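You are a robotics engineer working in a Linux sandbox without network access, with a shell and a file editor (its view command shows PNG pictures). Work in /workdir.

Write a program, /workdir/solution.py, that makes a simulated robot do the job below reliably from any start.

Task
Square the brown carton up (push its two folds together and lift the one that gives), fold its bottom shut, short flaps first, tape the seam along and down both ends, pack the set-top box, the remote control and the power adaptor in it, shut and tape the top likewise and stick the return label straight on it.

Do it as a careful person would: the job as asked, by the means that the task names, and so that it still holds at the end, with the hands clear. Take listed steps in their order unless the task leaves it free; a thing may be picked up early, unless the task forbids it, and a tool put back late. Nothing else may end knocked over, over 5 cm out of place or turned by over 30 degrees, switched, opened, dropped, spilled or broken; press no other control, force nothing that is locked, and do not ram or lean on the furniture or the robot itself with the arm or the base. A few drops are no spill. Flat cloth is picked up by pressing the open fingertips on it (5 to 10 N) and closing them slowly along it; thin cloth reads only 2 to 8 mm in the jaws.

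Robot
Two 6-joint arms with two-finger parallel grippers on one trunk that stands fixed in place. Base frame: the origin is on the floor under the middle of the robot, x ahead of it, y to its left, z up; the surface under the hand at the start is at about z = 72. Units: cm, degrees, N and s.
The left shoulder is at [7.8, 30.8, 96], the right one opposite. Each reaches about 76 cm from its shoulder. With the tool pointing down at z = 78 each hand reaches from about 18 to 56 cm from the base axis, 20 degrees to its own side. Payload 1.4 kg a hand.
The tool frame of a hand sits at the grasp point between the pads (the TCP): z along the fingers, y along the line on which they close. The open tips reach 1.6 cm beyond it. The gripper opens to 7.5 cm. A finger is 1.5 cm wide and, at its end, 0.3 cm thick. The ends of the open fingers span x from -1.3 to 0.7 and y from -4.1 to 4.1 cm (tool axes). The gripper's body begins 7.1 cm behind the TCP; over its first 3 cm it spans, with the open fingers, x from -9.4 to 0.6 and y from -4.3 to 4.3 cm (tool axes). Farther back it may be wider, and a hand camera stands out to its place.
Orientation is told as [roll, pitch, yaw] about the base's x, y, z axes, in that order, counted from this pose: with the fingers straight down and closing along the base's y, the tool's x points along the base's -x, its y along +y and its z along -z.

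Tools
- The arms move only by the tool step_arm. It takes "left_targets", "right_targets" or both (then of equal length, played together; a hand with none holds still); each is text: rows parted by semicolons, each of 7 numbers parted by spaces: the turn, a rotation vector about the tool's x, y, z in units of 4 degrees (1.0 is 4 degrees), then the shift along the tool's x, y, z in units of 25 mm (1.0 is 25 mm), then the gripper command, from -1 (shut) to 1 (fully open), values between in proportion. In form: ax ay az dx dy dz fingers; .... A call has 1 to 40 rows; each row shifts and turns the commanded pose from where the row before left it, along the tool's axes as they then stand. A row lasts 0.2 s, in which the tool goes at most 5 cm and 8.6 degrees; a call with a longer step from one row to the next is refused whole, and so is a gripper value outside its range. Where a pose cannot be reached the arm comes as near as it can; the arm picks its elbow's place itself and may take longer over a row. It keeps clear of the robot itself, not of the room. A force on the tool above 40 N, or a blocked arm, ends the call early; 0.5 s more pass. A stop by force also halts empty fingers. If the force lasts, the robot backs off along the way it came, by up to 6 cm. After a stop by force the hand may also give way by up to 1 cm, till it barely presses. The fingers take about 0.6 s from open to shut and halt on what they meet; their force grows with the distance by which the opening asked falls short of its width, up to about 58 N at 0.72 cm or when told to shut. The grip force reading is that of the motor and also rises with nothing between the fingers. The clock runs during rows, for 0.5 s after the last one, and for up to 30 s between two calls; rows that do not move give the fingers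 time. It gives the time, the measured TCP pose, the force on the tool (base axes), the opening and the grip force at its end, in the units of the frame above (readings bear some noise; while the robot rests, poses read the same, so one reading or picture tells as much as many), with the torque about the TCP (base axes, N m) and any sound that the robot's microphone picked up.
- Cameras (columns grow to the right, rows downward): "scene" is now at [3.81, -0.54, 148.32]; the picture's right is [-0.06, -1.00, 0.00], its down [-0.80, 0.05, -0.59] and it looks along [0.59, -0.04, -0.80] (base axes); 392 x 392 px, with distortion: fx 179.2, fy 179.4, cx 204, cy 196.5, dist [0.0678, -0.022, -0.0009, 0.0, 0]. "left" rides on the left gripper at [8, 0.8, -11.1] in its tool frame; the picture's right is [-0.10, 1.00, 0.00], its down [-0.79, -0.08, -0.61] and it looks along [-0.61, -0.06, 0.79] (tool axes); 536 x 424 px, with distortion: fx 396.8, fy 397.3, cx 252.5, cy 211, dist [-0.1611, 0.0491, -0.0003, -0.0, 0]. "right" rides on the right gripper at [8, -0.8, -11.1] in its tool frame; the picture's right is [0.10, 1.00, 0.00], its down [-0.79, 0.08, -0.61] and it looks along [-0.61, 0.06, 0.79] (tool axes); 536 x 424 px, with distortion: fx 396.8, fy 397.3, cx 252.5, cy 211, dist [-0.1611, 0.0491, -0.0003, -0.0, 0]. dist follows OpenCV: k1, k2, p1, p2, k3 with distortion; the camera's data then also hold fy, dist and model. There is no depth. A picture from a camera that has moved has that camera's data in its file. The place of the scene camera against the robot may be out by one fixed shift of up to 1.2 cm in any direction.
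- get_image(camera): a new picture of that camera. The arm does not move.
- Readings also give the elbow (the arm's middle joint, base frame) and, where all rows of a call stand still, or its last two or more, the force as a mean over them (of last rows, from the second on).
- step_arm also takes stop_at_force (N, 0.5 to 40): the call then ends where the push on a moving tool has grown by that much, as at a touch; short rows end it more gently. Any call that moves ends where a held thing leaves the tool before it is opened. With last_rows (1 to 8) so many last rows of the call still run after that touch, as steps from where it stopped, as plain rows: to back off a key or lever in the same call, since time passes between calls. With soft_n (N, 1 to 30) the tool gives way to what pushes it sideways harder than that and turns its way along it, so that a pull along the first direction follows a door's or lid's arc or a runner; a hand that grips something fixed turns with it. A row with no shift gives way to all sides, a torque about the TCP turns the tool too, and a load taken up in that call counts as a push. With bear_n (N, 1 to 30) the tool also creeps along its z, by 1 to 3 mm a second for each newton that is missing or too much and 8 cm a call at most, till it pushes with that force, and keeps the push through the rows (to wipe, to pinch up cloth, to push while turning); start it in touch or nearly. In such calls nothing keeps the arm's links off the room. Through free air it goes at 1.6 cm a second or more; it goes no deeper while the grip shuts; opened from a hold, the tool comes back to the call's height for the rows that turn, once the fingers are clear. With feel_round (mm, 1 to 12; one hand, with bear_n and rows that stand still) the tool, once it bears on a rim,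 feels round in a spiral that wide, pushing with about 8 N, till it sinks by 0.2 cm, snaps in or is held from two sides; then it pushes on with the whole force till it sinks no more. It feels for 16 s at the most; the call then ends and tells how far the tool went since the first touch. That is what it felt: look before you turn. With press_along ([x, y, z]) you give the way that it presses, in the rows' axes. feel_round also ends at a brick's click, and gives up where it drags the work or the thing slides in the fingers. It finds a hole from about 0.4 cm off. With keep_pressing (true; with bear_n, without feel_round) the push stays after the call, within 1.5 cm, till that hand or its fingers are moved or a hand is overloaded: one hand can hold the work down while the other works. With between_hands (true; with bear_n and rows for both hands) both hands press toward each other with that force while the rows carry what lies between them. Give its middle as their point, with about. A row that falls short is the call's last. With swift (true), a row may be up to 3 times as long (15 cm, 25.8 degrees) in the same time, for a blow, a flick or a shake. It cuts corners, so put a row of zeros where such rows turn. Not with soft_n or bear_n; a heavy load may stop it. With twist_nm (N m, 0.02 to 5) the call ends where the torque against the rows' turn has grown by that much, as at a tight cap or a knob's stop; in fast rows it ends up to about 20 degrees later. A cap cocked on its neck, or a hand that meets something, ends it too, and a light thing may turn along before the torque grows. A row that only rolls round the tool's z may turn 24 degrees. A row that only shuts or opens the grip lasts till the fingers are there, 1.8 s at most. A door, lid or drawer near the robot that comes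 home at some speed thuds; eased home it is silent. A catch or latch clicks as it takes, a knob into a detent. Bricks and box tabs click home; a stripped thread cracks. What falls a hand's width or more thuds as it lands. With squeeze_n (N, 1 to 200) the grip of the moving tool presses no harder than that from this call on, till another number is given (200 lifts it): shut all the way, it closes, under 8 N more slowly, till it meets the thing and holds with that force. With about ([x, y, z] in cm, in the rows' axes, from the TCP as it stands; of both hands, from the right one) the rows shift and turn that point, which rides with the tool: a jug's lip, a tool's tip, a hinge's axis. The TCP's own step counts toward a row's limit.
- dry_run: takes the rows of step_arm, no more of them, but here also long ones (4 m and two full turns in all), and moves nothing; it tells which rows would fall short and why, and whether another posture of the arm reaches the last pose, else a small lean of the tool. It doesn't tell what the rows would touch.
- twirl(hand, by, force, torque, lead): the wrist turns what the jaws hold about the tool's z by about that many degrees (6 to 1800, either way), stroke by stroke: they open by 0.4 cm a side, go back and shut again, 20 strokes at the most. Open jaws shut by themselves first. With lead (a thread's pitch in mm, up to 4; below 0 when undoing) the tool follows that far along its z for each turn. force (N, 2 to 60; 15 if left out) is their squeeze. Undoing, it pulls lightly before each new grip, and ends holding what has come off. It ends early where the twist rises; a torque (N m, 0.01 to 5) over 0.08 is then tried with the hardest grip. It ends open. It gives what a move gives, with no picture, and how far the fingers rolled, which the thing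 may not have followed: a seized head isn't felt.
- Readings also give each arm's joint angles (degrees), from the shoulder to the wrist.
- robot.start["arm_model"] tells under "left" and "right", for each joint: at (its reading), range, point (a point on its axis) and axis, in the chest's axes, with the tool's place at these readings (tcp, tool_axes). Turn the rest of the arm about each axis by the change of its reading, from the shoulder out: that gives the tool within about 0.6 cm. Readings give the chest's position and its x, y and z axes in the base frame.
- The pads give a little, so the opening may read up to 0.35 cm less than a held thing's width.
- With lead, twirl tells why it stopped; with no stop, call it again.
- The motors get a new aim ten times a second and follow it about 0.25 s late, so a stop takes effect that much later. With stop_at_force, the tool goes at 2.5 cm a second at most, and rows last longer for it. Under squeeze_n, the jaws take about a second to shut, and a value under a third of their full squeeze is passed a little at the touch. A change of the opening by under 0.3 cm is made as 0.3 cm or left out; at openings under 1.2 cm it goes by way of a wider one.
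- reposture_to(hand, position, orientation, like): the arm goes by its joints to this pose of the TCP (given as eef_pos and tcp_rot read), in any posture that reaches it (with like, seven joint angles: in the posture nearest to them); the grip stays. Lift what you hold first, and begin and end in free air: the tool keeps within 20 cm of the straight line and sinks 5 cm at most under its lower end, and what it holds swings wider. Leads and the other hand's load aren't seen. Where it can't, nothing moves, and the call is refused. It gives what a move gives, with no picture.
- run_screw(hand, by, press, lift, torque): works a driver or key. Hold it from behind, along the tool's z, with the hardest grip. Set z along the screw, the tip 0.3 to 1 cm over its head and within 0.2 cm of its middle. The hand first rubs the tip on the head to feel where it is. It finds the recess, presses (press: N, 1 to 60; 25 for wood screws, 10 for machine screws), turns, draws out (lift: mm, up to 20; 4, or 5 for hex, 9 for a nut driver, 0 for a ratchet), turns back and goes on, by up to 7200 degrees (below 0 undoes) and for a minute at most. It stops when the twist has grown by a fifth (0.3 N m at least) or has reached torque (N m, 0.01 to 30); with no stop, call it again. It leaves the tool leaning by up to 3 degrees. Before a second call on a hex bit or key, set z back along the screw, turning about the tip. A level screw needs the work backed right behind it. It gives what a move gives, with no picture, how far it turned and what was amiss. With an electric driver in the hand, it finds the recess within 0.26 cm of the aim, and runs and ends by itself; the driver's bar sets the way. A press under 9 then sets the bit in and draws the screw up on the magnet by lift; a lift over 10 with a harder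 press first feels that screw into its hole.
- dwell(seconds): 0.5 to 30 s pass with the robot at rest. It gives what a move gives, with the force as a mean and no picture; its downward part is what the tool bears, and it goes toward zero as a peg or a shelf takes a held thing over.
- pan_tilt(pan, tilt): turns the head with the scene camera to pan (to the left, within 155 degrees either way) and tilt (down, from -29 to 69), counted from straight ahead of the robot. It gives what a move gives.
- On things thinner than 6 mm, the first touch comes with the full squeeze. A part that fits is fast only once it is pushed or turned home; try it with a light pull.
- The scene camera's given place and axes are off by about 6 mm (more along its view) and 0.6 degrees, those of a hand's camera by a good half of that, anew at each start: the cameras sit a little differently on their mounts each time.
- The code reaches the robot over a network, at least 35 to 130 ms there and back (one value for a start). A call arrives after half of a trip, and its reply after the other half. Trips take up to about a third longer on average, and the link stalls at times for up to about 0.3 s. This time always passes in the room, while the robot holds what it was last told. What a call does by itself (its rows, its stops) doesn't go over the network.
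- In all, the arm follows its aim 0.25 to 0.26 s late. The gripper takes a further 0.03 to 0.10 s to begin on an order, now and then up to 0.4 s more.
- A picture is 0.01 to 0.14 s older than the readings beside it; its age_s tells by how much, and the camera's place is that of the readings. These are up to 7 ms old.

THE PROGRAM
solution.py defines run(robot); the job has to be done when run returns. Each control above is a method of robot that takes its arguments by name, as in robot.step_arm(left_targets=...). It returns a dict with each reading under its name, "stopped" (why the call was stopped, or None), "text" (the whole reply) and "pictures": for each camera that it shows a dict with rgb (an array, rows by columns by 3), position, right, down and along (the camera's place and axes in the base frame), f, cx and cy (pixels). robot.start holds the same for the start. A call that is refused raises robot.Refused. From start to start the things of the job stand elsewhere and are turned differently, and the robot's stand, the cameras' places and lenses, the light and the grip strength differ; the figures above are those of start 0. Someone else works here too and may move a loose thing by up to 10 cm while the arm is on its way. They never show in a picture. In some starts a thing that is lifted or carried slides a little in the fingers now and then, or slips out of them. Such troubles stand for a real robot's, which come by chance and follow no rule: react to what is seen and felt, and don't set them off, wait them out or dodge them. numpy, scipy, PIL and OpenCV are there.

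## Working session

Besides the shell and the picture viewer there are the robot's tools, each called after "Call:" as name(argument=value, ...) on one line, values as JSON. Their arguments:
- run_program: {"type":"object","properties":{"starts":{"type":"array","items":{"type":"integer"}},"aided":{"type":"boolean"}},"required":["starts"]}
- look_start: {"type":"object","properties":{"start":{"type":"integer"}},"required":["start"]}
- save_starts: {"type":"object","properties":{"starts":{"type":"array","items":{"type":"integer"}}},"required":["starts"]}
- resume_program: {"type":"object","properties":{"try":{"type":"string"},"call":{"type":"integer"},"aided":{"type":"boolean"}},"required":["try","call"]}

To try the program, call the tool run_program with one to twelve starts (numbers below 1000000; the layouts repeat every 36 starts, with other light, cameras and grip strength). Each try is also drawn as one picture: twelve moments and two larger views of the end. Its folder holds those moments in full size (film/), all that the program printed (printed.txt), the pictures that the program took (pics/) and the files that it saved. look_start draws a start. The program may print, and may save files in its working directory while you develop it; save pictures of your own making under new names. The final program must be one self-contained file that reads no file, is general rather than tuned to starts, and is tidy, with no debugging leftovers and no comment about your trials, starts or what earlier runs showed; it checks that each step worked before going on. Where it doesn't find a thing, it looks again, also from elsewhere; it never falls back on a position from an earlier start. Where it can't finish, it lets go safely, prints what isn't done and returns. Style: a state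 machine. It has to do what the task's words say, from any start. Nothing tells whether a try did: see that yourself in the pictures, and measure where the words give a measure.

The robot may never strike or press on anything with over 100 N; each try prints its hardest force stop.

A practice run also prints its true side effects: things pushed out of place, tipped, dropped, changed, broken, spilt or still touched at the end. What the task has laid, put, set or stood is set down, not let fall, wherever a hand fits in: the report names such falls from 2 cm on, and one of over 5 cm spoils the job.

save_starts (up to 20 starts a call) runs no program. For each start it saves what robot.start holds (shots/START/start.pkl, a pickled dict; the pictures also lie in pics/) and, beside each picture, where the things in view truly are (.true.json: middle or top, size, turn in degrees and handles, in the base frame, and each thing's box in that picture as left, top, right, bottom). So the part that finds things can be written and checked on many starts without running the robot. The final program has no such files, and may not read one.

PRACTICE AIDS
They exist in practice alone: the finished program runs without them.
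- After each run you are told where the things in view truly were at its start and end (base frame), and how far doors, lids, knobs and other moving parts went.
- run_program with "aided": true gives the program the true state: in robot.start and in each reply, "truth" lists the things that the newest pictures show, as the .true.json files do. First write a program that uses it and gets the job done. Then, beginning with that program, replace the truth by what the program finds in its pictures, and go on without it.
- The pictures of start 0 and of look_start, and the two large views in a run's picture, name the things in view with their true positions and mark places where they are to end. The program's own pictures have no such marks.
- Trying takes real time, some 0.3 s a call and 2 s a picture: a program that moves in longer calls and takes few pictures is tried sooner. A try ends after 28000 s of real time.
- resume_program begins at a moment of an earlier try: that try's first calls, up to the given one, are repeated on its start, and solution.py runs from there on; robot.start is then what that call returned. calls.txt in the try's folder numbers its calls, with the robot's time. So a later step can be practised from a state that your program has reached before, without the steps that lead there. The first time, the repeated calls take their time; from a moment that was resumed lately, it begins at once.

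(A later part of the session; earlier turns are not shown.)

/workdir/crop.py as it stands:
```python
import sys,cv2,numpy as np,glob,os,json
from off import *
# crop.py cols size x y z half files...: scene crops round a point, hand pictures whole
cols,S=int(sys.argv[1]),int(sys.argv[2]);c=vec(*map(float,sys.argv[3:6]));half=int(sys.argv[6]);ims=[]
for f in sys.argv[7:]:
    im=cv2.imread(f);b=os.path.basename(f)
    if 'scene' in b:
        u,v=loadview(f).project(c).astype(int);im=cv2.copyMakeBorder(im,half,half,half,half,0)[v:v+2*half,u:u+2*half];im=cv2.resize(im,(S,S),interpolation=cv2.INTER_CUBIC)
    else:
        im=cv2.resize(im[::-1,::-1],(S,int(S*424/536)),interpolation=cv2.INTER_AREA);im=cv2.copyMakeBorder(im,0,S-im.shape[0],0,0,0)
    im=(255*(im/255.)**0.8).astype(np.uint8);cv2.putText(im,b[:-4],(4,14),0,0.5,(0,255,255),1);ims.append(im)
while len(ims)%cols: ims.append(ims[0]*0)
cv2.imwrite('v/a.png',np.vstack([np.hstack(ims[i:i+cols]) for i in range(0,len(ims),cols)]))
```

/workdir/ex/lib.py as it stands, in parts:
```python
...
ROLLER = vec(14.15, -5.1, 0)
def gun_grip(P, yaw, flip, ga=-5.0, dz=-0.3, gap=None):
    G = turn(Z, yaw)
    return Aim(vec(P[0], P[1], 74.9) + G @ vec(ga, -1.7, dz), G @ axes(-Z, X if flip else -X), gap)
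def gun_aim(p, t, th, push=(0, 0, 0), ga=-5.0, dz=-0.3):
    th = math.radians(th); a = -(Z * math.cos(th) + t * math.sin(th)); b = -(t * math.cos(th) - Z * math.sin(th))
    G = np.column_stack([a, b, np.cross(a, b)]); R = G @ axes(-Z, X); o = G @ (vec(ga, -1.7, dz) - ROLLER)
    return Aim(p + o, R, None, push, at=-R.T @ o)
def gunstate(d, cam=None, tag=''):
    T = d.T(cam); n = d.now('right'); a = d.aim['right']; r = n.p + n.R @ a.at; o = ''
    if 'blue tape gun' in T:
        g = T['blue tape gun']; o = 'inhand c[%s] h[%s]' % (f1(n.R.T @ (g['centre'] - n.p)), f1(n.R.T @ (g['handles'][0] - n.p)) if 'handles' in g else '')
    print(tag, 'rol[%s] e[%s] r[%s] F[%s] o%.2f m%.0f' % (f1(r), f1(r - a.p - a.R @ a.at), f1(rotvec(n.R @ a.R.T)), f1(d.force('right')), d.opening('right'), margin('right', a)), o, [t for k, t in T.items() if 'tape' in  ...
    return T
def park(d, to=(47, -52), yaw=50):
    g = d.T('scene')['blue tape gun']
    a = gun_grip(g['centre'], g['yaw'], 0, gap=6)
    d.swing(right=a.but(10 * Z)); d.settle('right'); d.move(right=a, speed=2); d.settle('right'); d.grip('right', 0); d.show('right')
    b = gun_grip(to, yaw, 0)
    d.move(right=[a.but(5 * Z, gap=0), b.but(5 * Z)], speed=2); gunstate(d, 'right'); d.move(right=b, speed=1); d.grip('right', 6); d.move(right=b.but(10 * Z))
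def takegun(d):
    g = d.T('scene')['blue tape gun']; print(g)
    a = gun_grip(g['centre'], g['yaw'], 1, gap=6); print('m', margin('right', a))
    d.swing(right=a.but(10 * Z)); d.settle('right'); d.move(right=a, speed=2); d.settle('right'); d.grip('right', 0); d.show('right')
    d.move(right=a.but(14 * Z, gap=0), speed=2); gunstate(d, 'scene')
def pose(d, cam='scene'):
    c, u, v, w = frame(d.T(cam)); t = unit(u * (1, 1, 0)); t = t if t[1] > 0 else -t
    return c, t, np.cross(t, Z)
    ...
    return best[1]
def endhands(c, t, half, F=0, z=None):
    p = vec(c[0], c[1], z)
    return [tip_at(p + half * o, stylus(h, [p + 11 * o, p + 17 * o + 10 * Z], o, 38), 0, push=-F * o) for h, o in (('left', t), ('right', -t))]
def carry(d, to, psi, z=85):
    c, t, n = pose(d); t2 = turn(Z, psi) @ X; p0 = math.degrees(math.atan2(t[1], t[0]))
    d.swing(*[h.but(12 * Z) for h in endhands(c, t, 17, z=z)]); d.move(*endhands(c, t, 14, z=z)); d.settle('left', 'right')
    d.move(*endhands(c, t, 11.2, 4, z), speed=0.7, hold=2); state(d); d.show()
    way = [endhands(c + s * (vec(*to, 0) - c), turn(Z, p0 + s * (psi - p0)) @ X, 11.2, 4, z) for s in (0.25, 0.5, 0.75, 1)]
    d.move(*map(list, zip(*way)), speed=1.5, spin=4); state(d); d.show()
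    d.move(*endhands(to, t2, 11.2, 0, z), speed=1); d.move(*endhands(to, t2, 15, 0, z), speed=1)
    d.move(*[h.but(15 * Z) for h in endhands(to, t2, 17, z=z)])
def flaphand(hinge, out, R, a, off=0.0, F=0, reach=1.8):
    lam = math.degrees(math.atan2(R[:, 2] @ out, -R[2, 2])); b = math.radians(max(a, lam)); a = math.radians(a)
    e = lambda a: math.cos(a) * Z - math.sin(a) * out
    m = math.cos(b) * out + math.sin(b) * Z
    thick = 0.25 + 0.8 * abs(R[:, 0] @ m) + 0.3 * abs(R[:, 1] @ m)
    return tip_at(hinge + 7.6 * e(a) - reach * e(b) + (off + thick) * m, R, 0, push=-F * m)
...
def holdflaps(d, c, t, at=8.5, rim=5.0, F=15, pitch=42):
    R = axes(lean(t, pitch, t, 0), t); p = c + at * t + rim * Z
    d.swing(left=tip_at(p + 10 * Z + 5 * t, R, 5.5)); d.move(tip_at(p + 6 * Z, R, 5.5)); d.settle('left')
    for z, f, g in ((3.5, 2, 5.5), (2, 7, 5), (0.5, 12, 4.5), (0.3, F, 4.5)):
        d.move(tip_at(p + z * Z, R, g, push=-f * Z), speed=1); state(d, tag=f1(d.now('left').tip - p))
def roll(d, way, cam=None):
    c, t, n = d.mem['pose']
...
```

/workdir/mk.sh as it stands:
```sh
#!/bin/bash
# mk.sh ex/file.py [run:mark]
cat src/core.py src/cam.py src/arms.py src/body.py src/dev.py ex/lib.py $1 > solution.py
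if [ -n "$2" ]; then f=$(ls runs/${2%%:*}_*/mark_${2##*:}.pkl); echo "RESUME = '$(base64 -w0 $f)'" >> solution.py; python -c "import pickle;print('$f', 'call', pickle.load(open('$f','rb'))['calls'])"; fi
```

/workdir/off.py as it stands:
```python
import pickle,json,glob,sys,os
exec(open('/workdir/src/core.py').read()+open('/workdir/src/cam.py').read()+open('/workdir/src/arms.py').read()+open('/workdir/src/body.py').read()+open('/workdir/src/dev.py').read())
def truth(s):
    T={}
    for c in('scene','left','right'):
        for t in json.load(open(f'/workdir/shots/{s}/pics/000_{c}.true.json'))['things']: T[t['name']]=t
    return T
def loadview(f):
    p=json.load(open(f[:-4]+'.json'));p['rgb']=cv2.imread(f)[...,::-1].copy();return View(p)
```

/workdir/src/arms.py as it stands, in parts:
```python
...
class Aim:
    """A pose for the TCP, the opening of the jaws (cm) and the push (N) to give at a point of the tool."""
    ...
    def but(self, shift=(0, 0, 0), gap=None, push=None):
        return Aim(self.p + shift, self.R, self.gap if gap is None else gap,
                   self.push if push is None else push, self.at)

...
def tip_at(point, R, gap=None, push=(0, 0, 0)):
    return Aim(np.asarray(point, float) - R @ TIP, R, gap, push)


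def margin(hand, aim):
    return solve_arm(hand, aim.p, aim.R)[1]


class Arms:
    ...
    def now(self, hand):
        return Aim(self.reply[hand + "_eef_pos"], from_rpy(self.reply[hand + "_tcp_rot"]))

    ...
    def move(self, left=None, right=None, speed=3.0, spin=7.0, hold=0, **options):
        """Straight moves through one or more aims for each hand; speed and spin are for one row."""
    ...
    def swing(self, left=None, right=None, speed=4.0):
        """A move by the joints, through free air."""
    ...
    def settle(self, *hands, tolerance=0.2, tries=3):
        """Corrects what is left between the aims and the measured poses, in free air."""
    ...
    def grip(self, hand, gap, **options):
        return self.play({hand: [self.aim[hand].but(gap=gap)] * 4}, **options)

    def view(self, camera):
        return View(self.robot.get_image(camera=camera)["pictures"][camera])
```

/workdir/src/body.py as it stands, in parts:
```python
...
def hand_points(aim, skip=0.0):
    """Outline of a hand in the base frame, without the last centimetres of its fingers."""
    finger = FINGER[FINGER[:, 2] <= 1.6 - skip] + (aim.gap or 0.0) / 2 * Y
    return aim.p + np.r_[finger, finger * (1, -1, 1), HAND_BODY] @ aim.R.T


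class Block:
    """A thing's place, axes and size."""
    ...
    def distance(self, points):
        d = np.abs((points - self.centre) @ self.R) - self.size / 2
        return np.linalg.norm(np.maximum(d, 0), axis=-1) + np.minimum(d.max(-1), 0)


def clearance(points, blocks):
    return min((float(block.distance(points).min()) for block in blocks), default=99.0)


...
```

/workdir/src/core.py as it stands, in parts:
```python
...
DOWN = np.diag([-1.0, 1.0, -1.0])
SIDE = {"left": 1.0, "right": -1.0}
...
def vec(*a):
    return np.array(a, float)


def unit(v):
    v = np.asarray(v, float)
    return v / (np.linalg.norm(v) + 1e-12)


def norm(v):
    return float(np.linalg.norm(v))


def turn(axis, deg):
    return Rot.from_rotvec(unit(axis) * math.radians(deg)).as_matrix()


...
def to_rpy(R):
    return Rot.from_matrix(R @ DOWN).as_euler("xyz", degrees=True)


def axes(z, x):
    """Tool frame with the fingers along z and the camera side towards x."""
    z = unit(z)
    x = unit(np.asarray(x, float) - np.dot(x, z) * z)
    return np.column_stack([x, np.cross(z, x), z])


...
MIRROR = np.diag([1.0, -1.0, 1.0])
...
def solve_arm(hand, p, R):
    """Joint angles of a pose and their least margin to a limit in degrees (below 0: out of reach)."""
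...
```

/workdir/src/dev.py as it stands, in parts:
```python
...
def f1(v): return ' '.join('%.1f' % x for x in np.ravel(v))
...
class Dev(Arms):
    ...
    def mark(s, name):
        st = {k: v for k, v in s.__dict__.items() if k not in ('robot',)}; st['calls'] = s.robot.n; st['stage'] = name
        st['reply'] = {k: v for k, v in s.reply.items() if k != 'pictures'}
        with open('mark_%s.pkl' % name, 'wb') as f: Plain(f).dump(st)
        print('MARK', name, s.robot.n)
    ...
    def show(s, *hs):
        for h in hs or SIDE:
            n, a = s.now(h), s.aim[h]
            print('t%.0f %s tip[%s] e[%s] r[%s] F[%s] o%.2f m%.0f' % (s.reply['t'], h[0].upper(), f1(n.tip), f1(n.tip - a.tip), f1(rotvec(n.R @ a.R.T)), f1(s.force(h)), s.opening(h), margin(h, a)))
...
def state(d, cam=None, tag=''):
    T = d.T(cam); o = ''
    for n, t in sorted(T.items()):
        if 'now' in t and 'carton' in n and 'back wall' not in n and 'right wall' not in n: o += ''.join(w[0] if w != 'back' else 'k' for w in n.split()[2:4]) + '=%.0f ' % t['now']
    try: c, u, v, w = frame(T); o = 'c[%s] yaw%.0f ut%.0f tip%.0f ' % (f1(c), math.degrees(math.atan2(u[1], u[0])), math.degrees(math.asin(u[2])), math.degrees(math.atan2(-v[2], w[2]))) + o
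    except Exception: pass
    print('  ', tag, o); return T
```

View /workdir/v/a.png

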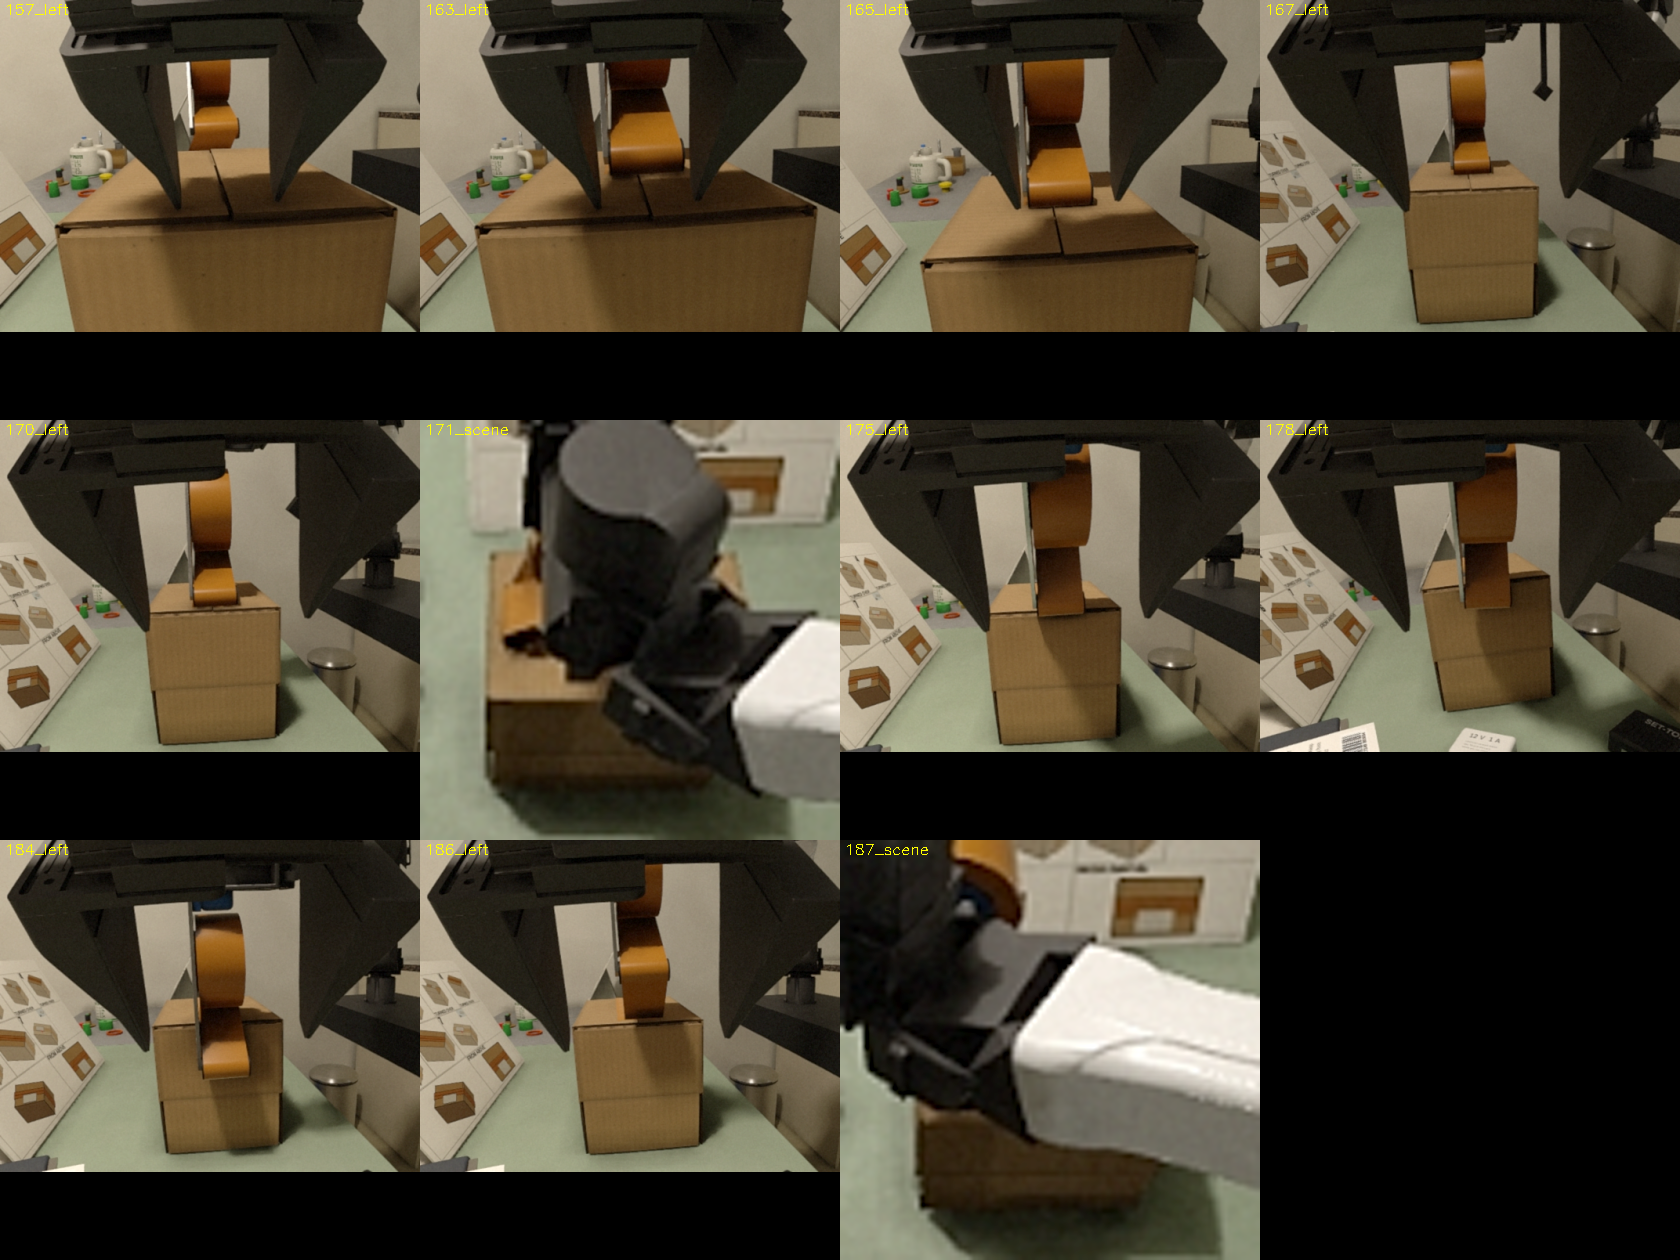

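```bash
cd /workdir; cat > s1.py <<'EOF'
from off import *
exec(open('ex/lib.py').read())
def links(hand,aim):
    q=solve_arm(hand,aim.p,aim.R)[0];q1,q2,q4,q5=q[:4]
    a=2*X;b=a+turn(Y,q2)@vec(0,0,26.4);c=b+turn(Y,q2+q4)@vec(-6,0,0);c2=c+turn(Y,q2+q4)@vec(0,0,24.5);w=c2+turn(Y,q2+q4+q5)@vec(0,0,7.4)
    P=np.r_[np.linspace(a,b,6),np.linspace(c,c2,8),[w]]@turn(Z,q1).T+vec(6,-30,96)
    return P@MIRROR if hand=='left' else P
GUN=np.array([(a,-1.7,0,1.8) for a in np.arange(-14,-2,2.5)]+[(3.3,.8,0,5.5),(9,-2.5,0,3.2),(13.5,-4.5,0,2.7)])
HS=np.array([(-.3,0,.8,.8),(-.8,0,-1,1.3),(-1.6,0,-3,2.2),(-2,0,-6,3),(-6.5,0,-6.5,3),(-2,2.5,-8.5,2.8),(-2,-2.5,-8.5,2.8),(-7,2.5,-8.5,2.8),(-7,-2.5,-8.5,2.8),(-4.4,0,-13,4),(-4.4,0,-17,4),(8,0,-11.1,2),(4,0,-13,1)])
def balls(hand,aim,G=None):
    B=np.r_[np.c_[links(hand,aim),np.full(15,4.2)],np.c_[aim.p+HS[:,:3]@aim.R.T,HS[:,3]]]
    if G is not None: B=np.r_[B,np.c_[G[0]+(GUN[:,:3]-ROLLER)@G[1].T,GUN[:,3]]]
    return B
def gp(p,t,th,al):
    th=math.radians(th);a=-(Z*math.cos(th)+t*math.sin(th));b=-(t*math.cos(th)-Z*math.sin(th));G=np.column_stack([a,b,np.cross(a,b)])
    z=-Z*math.cos(math.radians(al))+X*math.sin(math.radians(al))
    return Aim(p+G@(vec(-5,-1.7,-.3)-ROLLER),G@axes(z,X)),(p,G)
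def gap(A,B): return (np.linalg.norm(A[:,None,:3]-B[:,:3],axis=-1)-A[:,None,3]-B[:,3]).min()
if __name__=='__main__':
  for rim in (89.4,82):
   for al in (0,25):
    for c in ((44,-15),(47,-22),(50,-28),(54,-20)):
      o=''
      for psi in (75,90,105,120,135,150):
        t=turn(Z,psi)@X;n=np.cross(t,Z);top=vec(*c,rim)
        way=[gp(top+s*t+z*Z,t,th,al) for s,z,th in((-12.4,-5,-5),(-12,2,-5),(4,1.2,10),(11,1.2,30),(12.4,0,45),(12.4,-5,48),(13.5,-6,25))]
        m=min(margin('right',a) for a,_ in way)
        if m<-3: o+=' | %d m%d'%(psi,m);continue
        RB=np.vstack([balls('right',a,G) for a,G in way[2:]]);best=(-99,)
        for s in(-8,0,8):
          for k in(-5.5,5.5):
            for yaw in range(-120,31,30):
              for pit in(20,40,60,75):
                for ro in (0,90,-90):
                  a=tip_at(top+s*t+k*n,turn(Z,yaw)@turn(Y,-pit)@turn(Z,ro)@DOWN)
                  if margin('left',a)<3: continue
                  if Block(top-9*Z,turn(Z,psi),(22,15.4,18)).distance(hand_points(a,3)).min()<0.3: continue
                  g=gap(balls('left',a),RB)
                  if g>best[0]: best=(round(g,1),s,k,yaw,pit,ro)
        o+=' | %d m%d %s'%(psi,m,' '.join(map(str,best)))
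      print(rim,al,c,o)
EOF
python s1.py
```

```text
89.4 0 (44, -15)  | 75 m13 1.1 -8 -5.5 -30 75 -90 | 90 m19 -1.7 8 -5.5 -30 75 -90 | 105 m30 -2.2 8 5.5 -90 75 90 | 120 m25 0.9 8 5.5 -90 75 90 | 135 m16 3.2 8 5.5 -90 75 90 | 150 m1 6.9 -8 5.5 -90 75 90
89.4 0 (47, -22)  | 75 m18 2.7 -8 -5.5 -30 75 -90 | 90 m28 -1.4 -8 -5.5 -30 75 -90 | 105 m27 -1.5 8 5.5 -90 75 90 | 120 m21 0.9 8 5.5 -90 75 90 | 135 m6 3.2 8 5.5 -90 75 90 | 150 m-3
89.4 0 (50, -28)  | 75 m27 2.3 0 -5.5 -30 75 -90 | 90 m32 -1.5 8 -5.5 0 75 -90 | 105 m25 -2.9 8 -5.5 -60 75 -90 | 120 m17 0.9 8 5.5 -90 75 90 | 135 m2 3.2 8 5.5 -90 75 90 | 150 m-2 3.6 0 5.5 -90 75 0
89.4 0 (54, -20)  | 75 m20 0.8 8 -5.5 -30 75 -90 | 90 m38 -0.4 -8 -5.5 -30 75 -90 | 105 m33 -3.0 8 -5.5 -60 75 -90 | 120 m25 0.9 8 5.5 -90 75 90 | 135 m18 3.2 8 5.5 -90 75 90 | 150 m6 3.6 0 5.5 -90 75 0
89.4 25 (44, -15)  | 75 m-59 | 90 m-5 | 105 m21 -2.2 8 5.5 -90 75 90 | 120 m29 0.9 8 5.5 -90 75 90 | 135 m35 3.2 8 5.5 -90 75 90 | 150 m2 6.9 -8 5.5 -90 75 90
89.4 25 (47, -22)  | 75 m-24 | 90 m20 4.1 -8 -5.5 -30 75 -90 | 105 m27 -1.5 8 5.5 -90 75 90 | 120 m36 0.9 8 5.5 -90 75 90 | 135 m9 3.2 8 5.5 -90 75 90 | 150 m-26
89.4 25 (50, -28)  | 75 m-1 2.5 8 -5.5 -30 75 -90 | 90 m25 3.6 8 -5.5 0 75 -90 | 105 m34 -0.9 8 -5.5 -30 75 -90 | 120 m15 0.9 8 5.5 -90 75 90 | 135 m-19 | 150 m-56
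89.4 25 (54, -20)  | 75 m-52 | 90 m1 1.6 8 -5.5 -30 75 -90 | 105 m32 -0.9 8 -5.5 -30 75 -90 | 120 m15 0.9 8 5.5 -90 75 90 | 135 m-18 | 150 m-54
82 0 (44, -15)  | 75 m1 -0.0 -8 -5.5 -30 75 -90 | 90 m10 -3.1 8 -5.5 -60 20 0 | 105 m14 -2.0 8 5.5 -90 75 90 | 120 m6 0.9 8 5.5 -120 60 0 | 135 m-6 | 150 m-25
82 0 (47, -22)  | 75 m9 3.3 -8 -5.5 -30 75 -90 | 90 m14 -1.1 -8 -5.5 -30 75 -90 | 105 m10 -1.5 8 5.5 -90 75 90 | 120 m-1 0.9 8 5.5 -90 75 90 | 135 m-16 | 150 m-58
82 0 (50, -28)  | 75 m13 2.3 0 -5.5 -30 75 -90 | 90 m18 -1.5 0 -5.5 -30 75 -90 | 105 m6 -3.0 8 -5.5 -60 75 -90 | 120 m-6 | 135 m-23 | 150 m-53
82 0 (54, -20)  | 75 m15 0.5 0 -5.5 0 75 -90 | 90 m19 -0.1 -8 -5.5 -30 75 -90 | 105 m19 -3.2 8 5.5 -60 75 90 | 120 m6 0.9 8 5.5 -90 75 90 | 135 m-5 | 150 m-17
82 25 (44, -15)  | 75 m-45 | 90 m11 -1.8 8 -5.5 -30 60 -90 | 105 m21 -2.0 8 5.5 -90 75 90 | 120 m29 0.9 8 5.5 -120 60 0 | 135 m28 3.2 8 5.5 -90 75 90 | 150 m10 6.9 -8 5.5 -90 75 90
82 25 (47, -22)  | 75 m-8 | 90 m20 3.7 -8 -5.5 -30 75 -90 | 105 m27 -1.5 8 5.5 -90 75 90 | 120 m34 0.9 8 5.5 -90 75 90 | 135 m17 3.2 8 5.5 -90 75 90 | 150 m-3
82 25 (50, -28)  | 75 m15 4.5 -8 -5.5 -30 75 90 | 90 m25 3.6 8 -5.5 0 75 -90 | 105 m34 -2.6 8 -5.5 -30 75 -90 | 120 m29 0.9 8 5.5 -90 75 90 | 135 m3 3.2 8 5.5 -90 75 90 | 150 m-35
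82 25 (54, -20)  | 75 m-37 | 90 m17 3.7 -8 -5.5 -30 75 -90 | 105 m32 -2.1 8 -5.5 0 75 -90 | 120 m39 0.9 8 5.5 -90 75 90 | 135 m4 3.2 8 5.5 -90 75 90 | 150 m-33
```

```bash
cd /workdir; cat > s2.py <<'EOF'
from s1 import *
def gp2(p,t,th,al,flip):
    a,G=gp(p,t,th,al)
    return a if flip else Aim(a.p,a.R@turn(Z,180))
W=((-12.4,-5,-5),(-12,2,-5),(4,1.2,10),(11,1.2,30),(12.4,0,45),(12.4,-5,48),(13.5,-6,25))
for flip,als in((0,(20,35,50)),(1,(0,15,30,45))):
  for al in als:
    print('flip',flip,'al',al)
    for c in ((42,-10),(42,-18),(42,-26),(48,-10),(48,-18),(48,-26),(48,-32),(54,-26)):
        o=[]
        for psi in (range(105,211,15) if not flip else range(110,161,10)):
            t=turn(Z,psi)@X
            o.append('%d:%d/%d'%(psi,*[min(margin('right',gp2(vec(*c,rim)+s*t+z*Z,t,th,al,flip)) for s,z,th in W) for rim in (89.4,82)]))
        if flip or any(min(map(int,x.split(':')[1].split('/')))>-15 for x in o): print('  ',c,' '.join(o))
EOF
python s2.py
```

```text
flip 0 al 20
flip 0 al 35
flip 0 al 50
flip 1 al 0
   (42, -10) 110:29/14 120:28/12 130:24/4 140:19/-3 150:9/-13 160:0/-29
   (42, -18) 110:26/8 120:22/1 130:14/-7 140:5/-19 150:-2/-49 160:-3/-74
   (42, -26) 110:18/-2 120:10/-11 130:1/-25 140:-3/-37 150:-15/-81 160:-89/-89
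   (48, -10) 110:36/19 120:30/15 130:25/6 140:23/-1 150:13/-10 160:4/-19
   (48, -18) 110:28/12 120:24/4 130:20/-4 140:9/-13 150:0/-27 160:-2/-52
   (48, -26) 110:24/2 120:17/-6 130:6/-16 140:-1/-34 150:-3/-78 160:-3/-82
   (48, -32) 110:19/-4 120:8/-14 130:0/-30 140:-3/-88 150:-4/-35 160:-89/-88
   (54, -26) 110:26/8 120:23/0 130:15/-8 140:6/-16 150:-2/-23 160:-20/-22
flip 1 al 15
   (42, -10) 110:23/23 120:29/29 130:36/32 140:32/21 150:20/12 160:10/0
   (42, -18) 110:26/26 120:32/26 130:28/16 140:17/8 150:8/-4 160:0/-11
   (42, -26) 110:30/21 120:25/12 130:14/4 140:7/-7 150:0/-14 160:-30/-46
   (48, -10) 110:30/30 120:37/37 130:44/35 140:35/27 150:13/15 160:-11/3
   (48, -18) 110:34/34 120:41/33 130:31/23 140:19/11 150:1/0 160:-27/-9
   (48, -26) 110:39/29 120:29/20 130:17/9 140:5/-3 150:-22/-11 160:-55/-35
   (48, -32) 110:31/21 120:19/11 130:10/-1 140:-16/-10 150:-48/-28 160:-79/-61
   (54, -26) 110:44/35 120:27/27 130:4/17 140:-20/0 150:-48/-29 160:-81/-63
flip 1 al 30
   (42, -10) 110:18/21 120:24/24 130:29/29 140:27/34 150:6/25 160:-15/9
   (42, -18) 110:22/22 120:26/26 130:30/30 140:16/22 150:-4/9 160:-25/-1
   (42, -26) 110:25/25 120:29/27 130:18/19 140:-2/7 150:-23/0 160:-43/-20
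   (48, -10) 110:15/25 120:30/30 130:21/36 140:0/25 150:-21/1 160:-44/-22
   (48, -18) 110:27/27 120:32/33 130:12/37 140:-9/15 150:-31/-8 160:-54/-32
   (48, -26) 110:32/32 120:16/34 130:-4/20 140:-26/-3 150:-49/-26 160:-70/-49
   (48, -32) 110:21/35 120:0/24 130:-22/1 140:-44/-21 150:-66/-44 160:-86/-65
   (54, -26) 110:13/38 120:-8/16 130:-30/-7 140:-53/-31 150:-76/-55 160:-99/-79
flip 1 al 45
   (42, -10) 110:-27/-7 120:6/26 130:12/28 140:-5/22 150:-23/3 160:-41/-15
   (42, -18) 110:8/26 120:21/27 130:5/29 140:-12/15 150:-29/-2 160:-45/-20
   (42, -26) 110:20/27 120:7/28 130:-9/18 140:-25/-1 150:-41/-16 160:-56/-31
   (48, -10) 110:-31/-12 120:4/24 130:-14/12 140:-32/-7 150:-51/-27 160:-70/-47
   (48, -18) 110:10/28 120:-2/25 130:-20/6 140:-39/-13 150:-57/-32 160:-74/-51
   (48, -26) 110:2/30 120:-15/11 130:-33/-8 140:-51/-27 150:-68/-44 160:-84/-61
   (48, -32) 110:-11/15 120:-30/-3 130:-47/-23 140:-65/-41 150:-80/-57 160:-94/-72
   (54, -26) 110:-21/4 120:-41/-16 130:-60/-36 140:-79/-56 150:-97/-75 160:-113/-92
```

```bash
cd /workdir; cat > s3.py <<'EOF'
from s1 import *
for rim in (89.4,82):
  for c in ((44,-15),(47,-22),(48,-30)):
    for psi in (115,125,135):
        t=turn(Z,psi)@X;n=np.cross(t,Z);top=vec(*c,rim)
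        way=[gp(top+s*t+z*Z,t,th,15) for s,z,th in((2,1.2,0),(7,1.2,10),(11,1.2,25),(12.4,0,42),(12.4,-5,45),(13.5,-6,25))]
        RB=np.vstack([balls('right',a,G) for a,G in way]);res=[]
        for s in(-6,0,6,9):
            best=(-99,)
            for yaw in range(-120,-19,15):
              for pit in(30,45,60,70):
                for ro in (0,45,90,-45,-90):
                  a=tip_at(top+s*t+5.8*n,turn(Z,yaw)@turn(Y,-pit)@turn(Z,ro)@DOWN)
                  m=margin('left',a)
                  if m<5: continue
                  if Block(top-9*Z,turn(Z,psi),(22,15.4,18)).distance(hand_points(a,3)).min()<0.5: continue
                  B=balls('left',a);g=gap(np.r_[B[:15],B[17:]],RB)
                  if g>best[0]: best=(round(g,1),yaw,pit,ro,round(m))
            res.append('s%d: '%s+' '.join(map(str,best)))
        print(rim,c,psi,' | '.join(res))
EOF
python s3.py
```

```text
89.4 (44, -15) 115 s-6: -3.9 -60 45 90 12 | s0: -3.1 -90 60 0 32 | s6: 0.4 -105 70 45 20 | s9: 2.2 -105 70 90 19
89.4 (44, -15) 125 s-6: 0.5 -105 70 -45 8 | s0: 2.6 -90 70 45 33 | s6: 3.6 -105 70 45 20 | s9: 3.5 -105 70 90 19
89.4 (44, -15) 135 s-6: 5.0 -90 70 45 12 | s0: 4.9 -105 70 45 7 | s6: 4.9 -105 70 90 20 | s9: 3.9 -105 70 90 20
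89.4 (47, -22) 115 s-6: -99 | s0: -4.0 -75 60 0 15 | s6: -1.7 -90 60 0 25 | s9: 1.0 -90 70 90 32
89.4 (47, -22) 125 s-6: -99 | s0: 3.3 -90 70 45 5 | s6: 1.9 -90 70 45 35 | s9: 3.5 -105 70 90 10
89.4 (47, -22) 135 s-6: 0.9 -90 70 -45 5 | s0: 4.4 -90 70 45 11 | s6: 4.1 -105 70 45 9 | s9: 3.9 -105 70 90 21
89.4 (48, -30) 115 s-6: -99 | s0: -99 | s6: -3.4 -75 60 0 13 | s9: 1.0 -90 70 90 13
89.4 (48, -30) 125 s-6: -99 | s0: -99 | s6: 1.9 -90 70 45 8 | s9: 2.4 -90 70 90 23
89.4 (48, -30) 135 s-6: -99 | s0: -0.8 -90 70 -45 7 | s6: 3.1 -90 70 45 15 | s9: 3.3 -90 70 90 32
82 (44, -15) 115 s-6: -2.7 -90 60 0 10 | s0: -1.4 -105 60 0 9 | s6: 1.7 -105 70 45 20 | s9: 3.0 -105 70 90 19
82 (44, -15) 125 s-6: 1.2 -105 70 -45 12 | s0: 3.3 -90 70 45 33 | s6: 3.6 -105 70 45 20 | s9: 3.5 -105 70 90 19
82 (44, -15) 135 s-6: 5.0 -90 70 45 15 | s0: 4.9 -105 70 45 12 | s6: 4.9 -105 70 90 20 | s9: 3.9 -105 70 90 20
82 (47, -22) 115 s-6: -99 | s0: -4.1 -45 45 90 23 | s6: -1.7 -90 60 0 33 | s9: 2.3 -105 70 45 9
82 (47, -22) 125 s-6: -99 | s0: 3.3 -90 70 45 8 | s6: 1.9 -90 70 45 35 | s9: 3.5 -105 70 90 12
82 (47, -22) 135 s-6: 0.9 -90 70 -45 7 | s0: 4.4 -90 70 45 13 | s6: 4.9 -105 70 90 7 | s9: 3.9 -105 70 90 22
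82 (48, -30) 115 s-6: -99 | s0: -99 | s6: -3.4 -75 60 0 18 | s9: 1.0 -90 70 90 13
82 (48, -30) 125 s-6: -99 | s0: -99 | s6: 1.9 -90 70 45 10 | s9: 2.4 -90 70 90 23
82 (48, -30) 135 s-6: -99 | s0: -0.8 -90 70 -45 8 | s6: 3.1 -90 70 45 17 | s9: 3.3 -90 70 90 32
```

```bash
cd /workdir; cat >> src/body.py <<'EOF'


def postures(hand, point, tilts=range(0, 76, 8), rolls=(0, 45, -45, 90, -90)):
    """Tool frames for a hand at a point: every lean of the fingers, with a few rolls about them."""
    back = unit((vec(6, 30 * SIDE[hand], 0) - point) * (1, 1, 0))
    natural = axes(-Z, back)
    for tilt in tilts:
        for way in np.arange(0, 360, max(12, 500 / (tilt + 1))):
            lean = turn(np.cross(Z, turn(Z, way) @ back), tilt)
            for roll in rolls:
                yield lean @ natural @ turn(Z, roll)


def room(hand, aim, blocks, touched=()):
    """What a pose has to spare, in cm: from the joints' limits, from things, and from what its fingertips touch."""
    spare = min(margin(hand, aim) / 6, 2.5)
    if spare > 0:
        spare = min(spare, clearance(hand_points(aim), blocks) - 0.5)
    if spare > -1 and touched:
        points = hand_points(aim, 2.0)
        depth = np.linalg.norm(points - aim.tip, axis=1)
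        spare = min(spare, *(np.min(block.distance(points) * 8 / np.minimum(depth, 8)) for block in touched))
    return spare


def best_of(options, scores):
    """The option whose worst score is highest; scores(option) yields them one by one."""
    best, top = None, -np.inf
    for option in options:
        worst = np.inf
        for score in scores(option):
            worst = min(worst, score)
            if worst <= top:
                break
        if worst > top:
            best, top = option, worst
    return best, top
EOF
python - <<'EOF'
s=open('ex/lib.py').read()
i=s.index('def endhands('); j=s.index('def flaphand(')
s=s[:i]+'''def carry(d, to, psi, z=86, top=94.5):
    c, t, n = pose(d); p0 = math.degrees(math.atan2(t[1], t[0])); c = vec(c[0], c[1], z); to = vec(*to, z); Rs = {}
    spots = [(c + s * (to - c), p0 + s * (psi - p0)) for s in (0, 0.25, 0.5, 0.75, 1)]
    def hand(h, R, k, half, F=0):
        c, p = spots[k]; o = SIDE[h] * turn(Z, p) @ X
        return tip_at(c + half * o, turn(Z, p - p0) @ R, 0, push=-F * o)
    for h in SIDE:
        Rs[h], sc = best_of(postures(h, c + 11 * SIDE[h] * t), lambda R: (room(h, hand(h, R, k, half).but(up * Z), [], [Block((*spots[k][0][:2], (72 + top) / 2), turn(Z, spots[k][1]), (22.2, 15.4, top - 72))]) - 0.01 * abs(R[:, 2] @ n * 30) for k, half, up in ((4, 11.6, 0), (0, 11.6, 0), (4, 15, 8), (0, 15, 8))))
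        print(h, 'room %.1f' % sc, f1(to_rpy(Rs[h])))
    both = lambda *a: [hand(h, Rs[h], *a) for h in SIDE]
    d.swing(*[h.but(10 * Z) for h in both(0, 16)]); d.move(*both(0, 14)); d.settle('left', 'right')
    d.move(*both(0, 11.3, 4), speed=0.7, hold=2); state(d)
    d.move(*map(list, zip(*[both(k, 11.3, 4) for k in (1, 2, 3, 4)])), speed=1.5, spin=4); state(d)
    d.move(*map(list, zip(both(4, 11.3), both(4, 15), [h.but(10 * Z) for h in both(4, 16)])), speed=1.5)
'''+s[j:]
s=s.replace("def gun_grip(P, yaw, flip, ga=-5.0, dz=-0.3, gap=None):","GRASP = axes(-Z + math.tan(math.radians(15)) * X, X); GUN_LOAD = (5.0, GRASP.T @ vec(6.5, 1.8, 0.3))\ndef gun_grip(P, yaw, flip, ga=-5.0, dz=-0.3, gap=None):")
s=s.replace("G @ axes(-Z, X if flip else -X), gap)","G @ (GRASP if flip else DOWN), gap)").replace("R = G @ axes(-Z, X); o =","R = G @ GRASP; o =")
s=s.replace("d.settle('right'); d.grip('right', 0); d.show('right')\n    b =","d.settle('right'); d.grip('right', 0); d.load['right'] = (5.0, vec(-6.5, 1.8, 0))\n    b =").replace("gunstate(d, 'right'); d.move(right=b, speed=1); d.grip","d.move(right=b, speed=1); d.load.pop('right'); d.grip")
s=s.replace("d.grip('right', 0); d.show('right')\n    d.move(right=a.but(14 * Z, gap=0), speed=2); gunstate(d, 'scene')","d.grip('right', 0); d.load['right'] = GUN_LOAD\n    d.move(right=a.but(14 * Z, gap=0), speed=2); gunstate(d, 'scene')")
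s=s.replace("['blue tape gun']; print(g)","['blue tape gun']")
s=s.replace("state(d, tag=f1(d.now('left').tip - p))","pass\n    state(d, tag=f1(d.now('left').tip - p))")
open('ex/lib.py','w').write(s)
EOF
cat > ex/t3.py <<'EOF'
def run(robot):
    d = Dev(robot)
    d.move(d.aim['left'].but(12 * Y), d.aim['right'].but(-12 * Y))
    carry(d, (45, -15), 130)
    d.swing(Aim((30, 35, 97), DOWN), Aim((30, -40, 97), DOWN))
    park(d, (49, -50), 42); takegun(d)
    c, t, n = pose(d); d.mem['pose'] = (c, t, n)
    d.swing(right=gun_aim(c - 18 * t + 6 * Z, t, -10)); d.settle('right'); gunstate(d, 'scene'); d.mark('gun')
    holdflaps(d, c, t); d.view('left'); d.mark('hold')
    roll(d, ((-14, 0, -10, (0, 0)), (-12.4, 0, -10, (4, 0)), (-12.4, 4.8, -10, (4, 0)), (-12.0, 6.3, -10, (1, 0)), (-11, 6.6, -8, (0, 0)), (-10.3, 6.3, -8, (0, -2)), (-10, 6.3, -8, (0, -5)), (1, 6.3, 0, (0, -6))), 'left'); d.mark('half')
    a = d.aim['left']; d.move([a.but(push=(0, 0, 0)), a.but(3 * Z + 2 * t, push=(0, 0, 0))], speed=1)
    H = tip_at(c + 6 * t + 5.8 * n + 5.2 * Z, turn(Z, -102) @ turn(Y, -68) @ turn(Z, 65) @ DOWN, 0)
    d.move([a.but(5 * Z + 3 * t + 6 * n, gap=0, push=(0, 0, 0)), H.but(3 * Z)]); d.settle('left'); d.move(H.but(push=-10 * Z), speed=1); d.show('left'); state(d, 'scene'); d.view('left'); d.mark('side')
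    roll(d, ((7, 6.3, 10, (0, -6)), (10.8, 6.3, 22, (0, -5)), (11, 6.3, 30, (0, 0)), (12.6, 5.6, 40, (0, 0)), (12.4, 4.5, 45, (-2, 0))), 'scene')
    roll(d, ((12.4, 4.3, 45, (-4, 0)), (12.4, 0, 47, (-4, 0))), 'scene'); d.view('left'); d.show('left'); d.mark('wall')
    roll(d, ((12.4, 0, 38, (-4, 0)), (12.6, 0, 30, (-4, 0)), (13, 0, 20, (-4, 0)), (13.5, 0, 10, (-3, 0))), 'left')
    roll(d, ((15, 0, 10, (0, 0)), (15, 12, 10, (0, 0)),), 'left'); d.view('scene')
EOF
./mk.sh ex/t3.py 030:long
```

```text
runs/030_start14/mark_long.pkl call 86
```

Call:
resume_program(try="030_start14", call=86, aided=true)

```text
start 14: the program ran to its end; ended at 274 s after 80 calls; force stops 0; side effects: rt carton back bottom is still touched; rt gun is still touched; picture: runs/033_start14/film.png
truly, at the start (base frame, cm): brown carton middle [41.0, -13.4, 72.2], turned -88.0 degrees; set-top box middle [30.5, 11.8, 73.4], turned 117.0 degrees; brown carton inside top [36.8, -13.5, 79.8], turned -88.0 degrees; remote control middle [44.9, 20.1, 73.0], turned 17.0 degrees; power adaptor middle [47.5, 6.9, 73.5], turned 150.0 degrees; return label middle [62.3, 10.9, 79.5], turned -73.0 degrees; brown carton front bottom flap middle [32.3, -13.7, 72.2], turned to 0.0 degrees (shut 90.0, open 0.0); brown carton left bottom flap middle [32.6, -10.2, 72.8], turned to 0.0 degrees (shut 90.0, open 0.0); brown carton left wall middle [40.8, -9.9, 72.8], turned to 2.0 degrees (shut 90.0, open 0.0); brown carton back bottom flap middle [32.9, -28.7, 73.1], turned to 0.0 degrees (shut 90.0, open 0.0); brown carton back wall middle [41.6, -28.4, 73.1], turned to 178.0 degrees (shut 90.0, open 0.0); brown carton front top flap middle [49.6, -13.0, 72.2], turned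 to 0.0 degrees (shut 90.0, open 0.0); brown carton left top flap middle [49.1, -9.5, 72.8], turned to 0.0 degrees (shut 90.0, open 0.0); brown carton back top flap middle [50.2, -28.0, 73.1], turned to 0.0 degrees (shut 90.0, open 0.0); blue tape gun middle [51.7, -46.1, 74.9], turned -2.0 degrees; label feeder middle [65.4, 11.8, 75.7], turned -73.0 degrees
truly, at the end (base frame, cm): brown carton middle [39.5, -19.9, 84.4], turned -50.0 degrees; set-top box middle [30.5, 11.8, 73.4], turned 117.0 degrees; brown carton inside top [45.4, -14.9, 88.6], turned -50.0 degrees; remote control middle [44.9, 20.1, 73.0], turned 17.0 degrees; power adaptor middle [47.5, 6.9, 73.5], turned 150.0 degrees; return label middle [62.3, 10.9, 79.5], turned -73.0 degrees; blue tape gun middle [36.8, -5.2, 110.3], turned -61.0 degrees; brown carton left bottom flap middle [40.7, -9.5, 88.8], turned to 90.0 degrees (shut 90.0, open 0.0); brown carton back bottom flap middle [48.5, -12.7, 89.2], turned to 90.3 degrees (shut 90.0, open 0.0); brown carton left wall middle [38.3, -6.5, 84.4], turned to 88.8 degrees (shut 90.0, open 0.0); brown carton back wall middle [51.4, -10.2, 84.4], turned to 91.2 degrees (shut 90.0, open 0.0); brown carton front bottom flap middle [42.4, -17.4, 89.2], turned to 90.2 degrees (shut 90.0, open 0.0); brown carton left top flap middle [38.3, -6.6, 76.1], turned to 1.0 degrees (shut 90.0, open 0.0); brown carton back top flap middle [51.4, -10.2, 75.8], turned to 0.7 degrees (shut 90.0, open 0.0); brown carton front top flap middle [39.6, -19.9, 75.8], turned to 0.9 degrees (shut 90.0, open 0.0); label feeder middle [65.4, 11.8, 75.7], turned -73.0 degrees
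truly, parts that move: brown carton front bottom flap turns from 90 (shut) to 0 (open) degrees: 0 at the start, 0 to 90.3 on the way, 90.2 at the end; brown carton left bottom flap turns from 90 (shut) to 0 (open) degrees: 0 at the start, 0 to 90.1 on the way, 90 at the end; brown carton left wall turns from 90 (shut) to 0 (open) degrees: 2 at the start, 2 to 88.8 on the way, 88.8 at the end; brown carton back bottom flap turns from 90 (shut) to 0 (open) degrees: 0 at the start, 0 to 90.3 on the way, 90.3 at the end; brown carton back wall turns from 90 (shut) to 0 (open) degrees: 178 at the start, 91.2 to 178 on the way, 91.2 at the end; brown carton front top flap turns from 90 (shut) to 0 (open) degrees: 0 at the start, -1.1 to 1.4 on the way, 0.9 at the end; brown carton left top flap turns from 90 (shut) to 0 (open) degrees: 0 at the start, 0 to 1.1 on the way, 1 at the end; brown carton back top flap turns from 90 (shut) to 0 (open) degrees: 0 at the start, 0 to 1.4 on the way, 0.7 at the end
0 
   -11,6.6: rol[-11.2 0.0 6.4] F[-5.9 -2.3] c[44.9 -14.7 84.4] yaw-52 ut0 tip90 kb=90 kt=1 fb=90 ft=1 lb=90 lt=1 lw=89 rb=90 
   -10.3,6.3: rol[-10.4 -0.0 6.0] F[-5.0 0.2] c[44.9 -14.7 84.4] yaw-52 ut0 tip90 kb=90 kt=1 fb=90 ft=1 lb=90 lt=1 lw=89 rb=90 
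   -10,6.3: rol[-10.4 0.1 5.9] F[-6.2 2.7] c[44.9 -14.7 84.4] yaw-52 ut0 tip90 kb=90 kt=1 fb=90 ft=1 lb=90 lt=1 lw=89 rb=90 
heard: rip, rip, rip    1,6.3: rol[0.4 -0.0 6.1] F[-2.4 3.1] c[45.0 -14.7 84.4] yaw-52 ut0 tip90 kb=90 kt=1 fb=90 ft=1 lb=90 lt=1 lw=89 rb=90 
MARK half 142
t248 L tip[45.6 -5.9 89.4] e[-0.2 0.3 -0.2] r[0.9 2.0 0.3] F[-1.0 0.2 12.4] o0.00 m23
    c[44.9 -14.7 84.4] yaw-52 ut0 tip90 kb=90 fb=90 ft=1 lb=90 lt=1 lw=89 rb=90 
MARK side 147
heard: rip, rip    7,6.3: rol[6.1 0.1 6.3] F[-2.1 2.3] c[44.9 -14.7 84.4] yaw-52 ut0 tip90 kb=90 kt=1 fb=90 ft=1 lb=90 lt=1 lw=89 rb=90 
heard: rip, rip    10.8,6.3: rol[10.0 -0.1 6.4] F[-0.5 2.8] c[44.9 -14.7 84.4] yaw-52 ut0 tip90 kb=90 kt=1 fb=90 ft=1 lb=90 lt=1 lw=89 rb=90 
   11,6.3: rol[10.9 0.2 6.5] F[-1.9 -1.8] c[44.9 -14.7 84.4] yaw-52 ut0 tip90 kb=90 kt=1 fb=90 ft=1 lb=90 lt=1 lw=89 rb=90 
   12.6,5.6: rol[12.4 -0.3 5.4] F[-0.8 -1.8] c[44.9 -14.7 84.4] yaw-52 ut0 tip90 kb=90 kt=1 fb=90 ft=1 lb=90 lt=1 lw=89 rb=90 
   12.4,4.5: rol[12.1 -0.3 4.4] F[1.4 -1.9] c[44.9 -14.7 84.4] yaw-52 ut0 tip90 kb=90 kt=1 fb=90 ft=1 lb=90 lt=1 lw=89 rb=90 
heard: rip    12.4,4.3: rol[11.9 -0.4 4.3] F[0.9 -1.9] c[44.9 -14.8 84.4] yaw-52 ut0 tip90 kb=90 kt=1 fb=90 ft=1 lb=90 lt=1 lw=89 rb=90 
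heard: rip    12.4,0: rol[12.0 -0.4 -0.1] F[2.3 -0.2] c[44.9 -14.8 84.4] yaw-52 ut0 tip90 kb=90 kt=1 fb=90 ft=1 lb=90 lt=1 lw=89 rb=90 
t262 L tip[45.6 -6.0 89.4] e[-0.3 0.2 -0.2] r[0.5 2.0 0.1] F[-0.3 -0.2 12.2] o0.00 m23
MARK wall 157
heard: snap    12.4,0: rol[11.7 -0.4 0.1] F[7.8 -4.4] c[45.4 -14.7 84.4] yaw-49 ut0 tip90 kb=90 kt=1 fb=90 ft=1 lb=90 lt=1 lw=89 rb=90 
   12.6,0: rol[12.0 -0.1 0.2] F[6.7 -2.9] c[45.4 -14.7 84.4] yaw-49 ut0 tip90 kb=90 kt=1 fb=90 ft=1 lb=90 lt=1 lw=89 rb=90 
   13,0: rol[12.4 0.5 0.7] F[5.6 -2.6] c[45.4 -14.7 84.4] yaw-49 ut0 tip90 kb=90 kt=1 fb=90 ft=1 lb=90 lt=1 lw=89 rb=90 
   13.5,0: rol[12.8 1.5 1.6] F[3.9 -2.3] c[45.4 -14.7 84.4] yaw-49 ut0 tip90 kb=90 kt=1 fb=90 ft=1 lb=90 lt=1 lw=89 rb=90 
   15,0: rol[15.3 0.4 0.2] F[-0.9 -6.7] c[45.4 -14.7 84.4] yaw-49 ut0 tip90 kb=90 kt=1 fb=90 ft=1 lb=90 lt=1 lw=89 rb=90 
   15,12: rol[15.0 0.1 11.5] F[-0.8 -8.1] c[45.4 -14.7 84.4] yaw-49 ut0 tip90 kb=90 kt=1 fb=90 ft=1 lb=90 lt=1 lw=89 rb=90
```

```bash
cd /workdir; head -16 runs/033_start14/printed.txt | cut -c1-150; python crop.py 4 420 42 -10 92 65 $(ls runs/033_start14/pics/*.png | tail -8)
```

```text
left room 2.5 -39.6 6.5 1.9
right room 1.9 70.4 22.8 -67.2
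    c[44.8 -14.1 84.4] yaw-92 ut0 tip90 kb=53 fb=53 ft=-1 lb=88 rb=88 
    c[45.3 -14.9 84.4] yaw-52 ut0 tip90 kb=53 fb=53 ft=-0 lb=88 rb=88 
m 13.646419568672869
 rol[47.8 -52.8 87.0] e[0.2 0.2 -0.0] r[0.1 -0.2 -0.1] F[-2.2 2.6 -6.9] o2.18 m14 inhand c[4.6 -1.6 1.1] h[-4.5 -0.0 -1.3] []
 rol[56.3 -28.5 90.4] e[-0.1 0.0 -0.0] r[-0.1 0.0 0.2] F[-3.7 1.2 -5.0] o2.18 m32 inhand c[5.1 -1.6 0.9] h[-4.0 -0.3 -1.5] []
MARK gun 124
   -0.4 0.1 0.8 c[44.9 -14.7 84.4] yaw-52 ut0 tip90 kb=90 kt=1 fb=90 ft=1 lb=90 lt=1 lw=89 rb=90 
MARK hold 133
   -14,0: rol[-13.7 0.0 -0.4] F[-5.9 -2.4] c[44.9 -14.7 84.4] yaw-52 ut0 tip90 kb=90 kt=1 fb=90 ft=1 lb=90 lt=1 lw=89 rb=90 
heard: rip    -12.4,0: rol[-13.1 -0.0 -0.0] F[-3.7 -5.1] c[44.9 -14.7 84.4] yaw-52 ut0 tip90 kb=90 kt=1 fb=90 ft=1 lb=90 lt=1 lw=89 rb=90 
heard: rip    -12.4,4.8: rol[-13.0 0.0 4.1] F[-4.8 -7.8] c[44.9 -14.7 84.4] yaw-52 ut0 tip90 kb=90 kt=1 fb=90 ft=1 lb=90 lt=1 lw=89 rb=90 
heard: rip    -12.0,6.3: rol[-11.0 -0.1 6.0] F[-3.5 -6.0] c[44.9 -14.7 84.4] yaw-52 ut0 tip90 kb=90 kt=1 fb=90 ft=1 lb=90 lt=1 lw=89 rb=90 
   -11,6.6: rol[-11.2 0.0 6.4] F[-5.9 -2.3] c[44.9 -14.7 84.4] yaw-52 ut0 tip90 kb=90 kt=1 fb=90 ft=1 lb=90 lt=1 lw=89 rb=90 
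   -10.3,6.3: rol[-10.4 -0.0 6.0] F[-5.0 0.2] c[44.9 -14.7 84.4] yaw-52 ut0 tip90 kb=90 kt=1 fb=90 ft=1 lb=90 lt=1 lw=89 rb=90 
```

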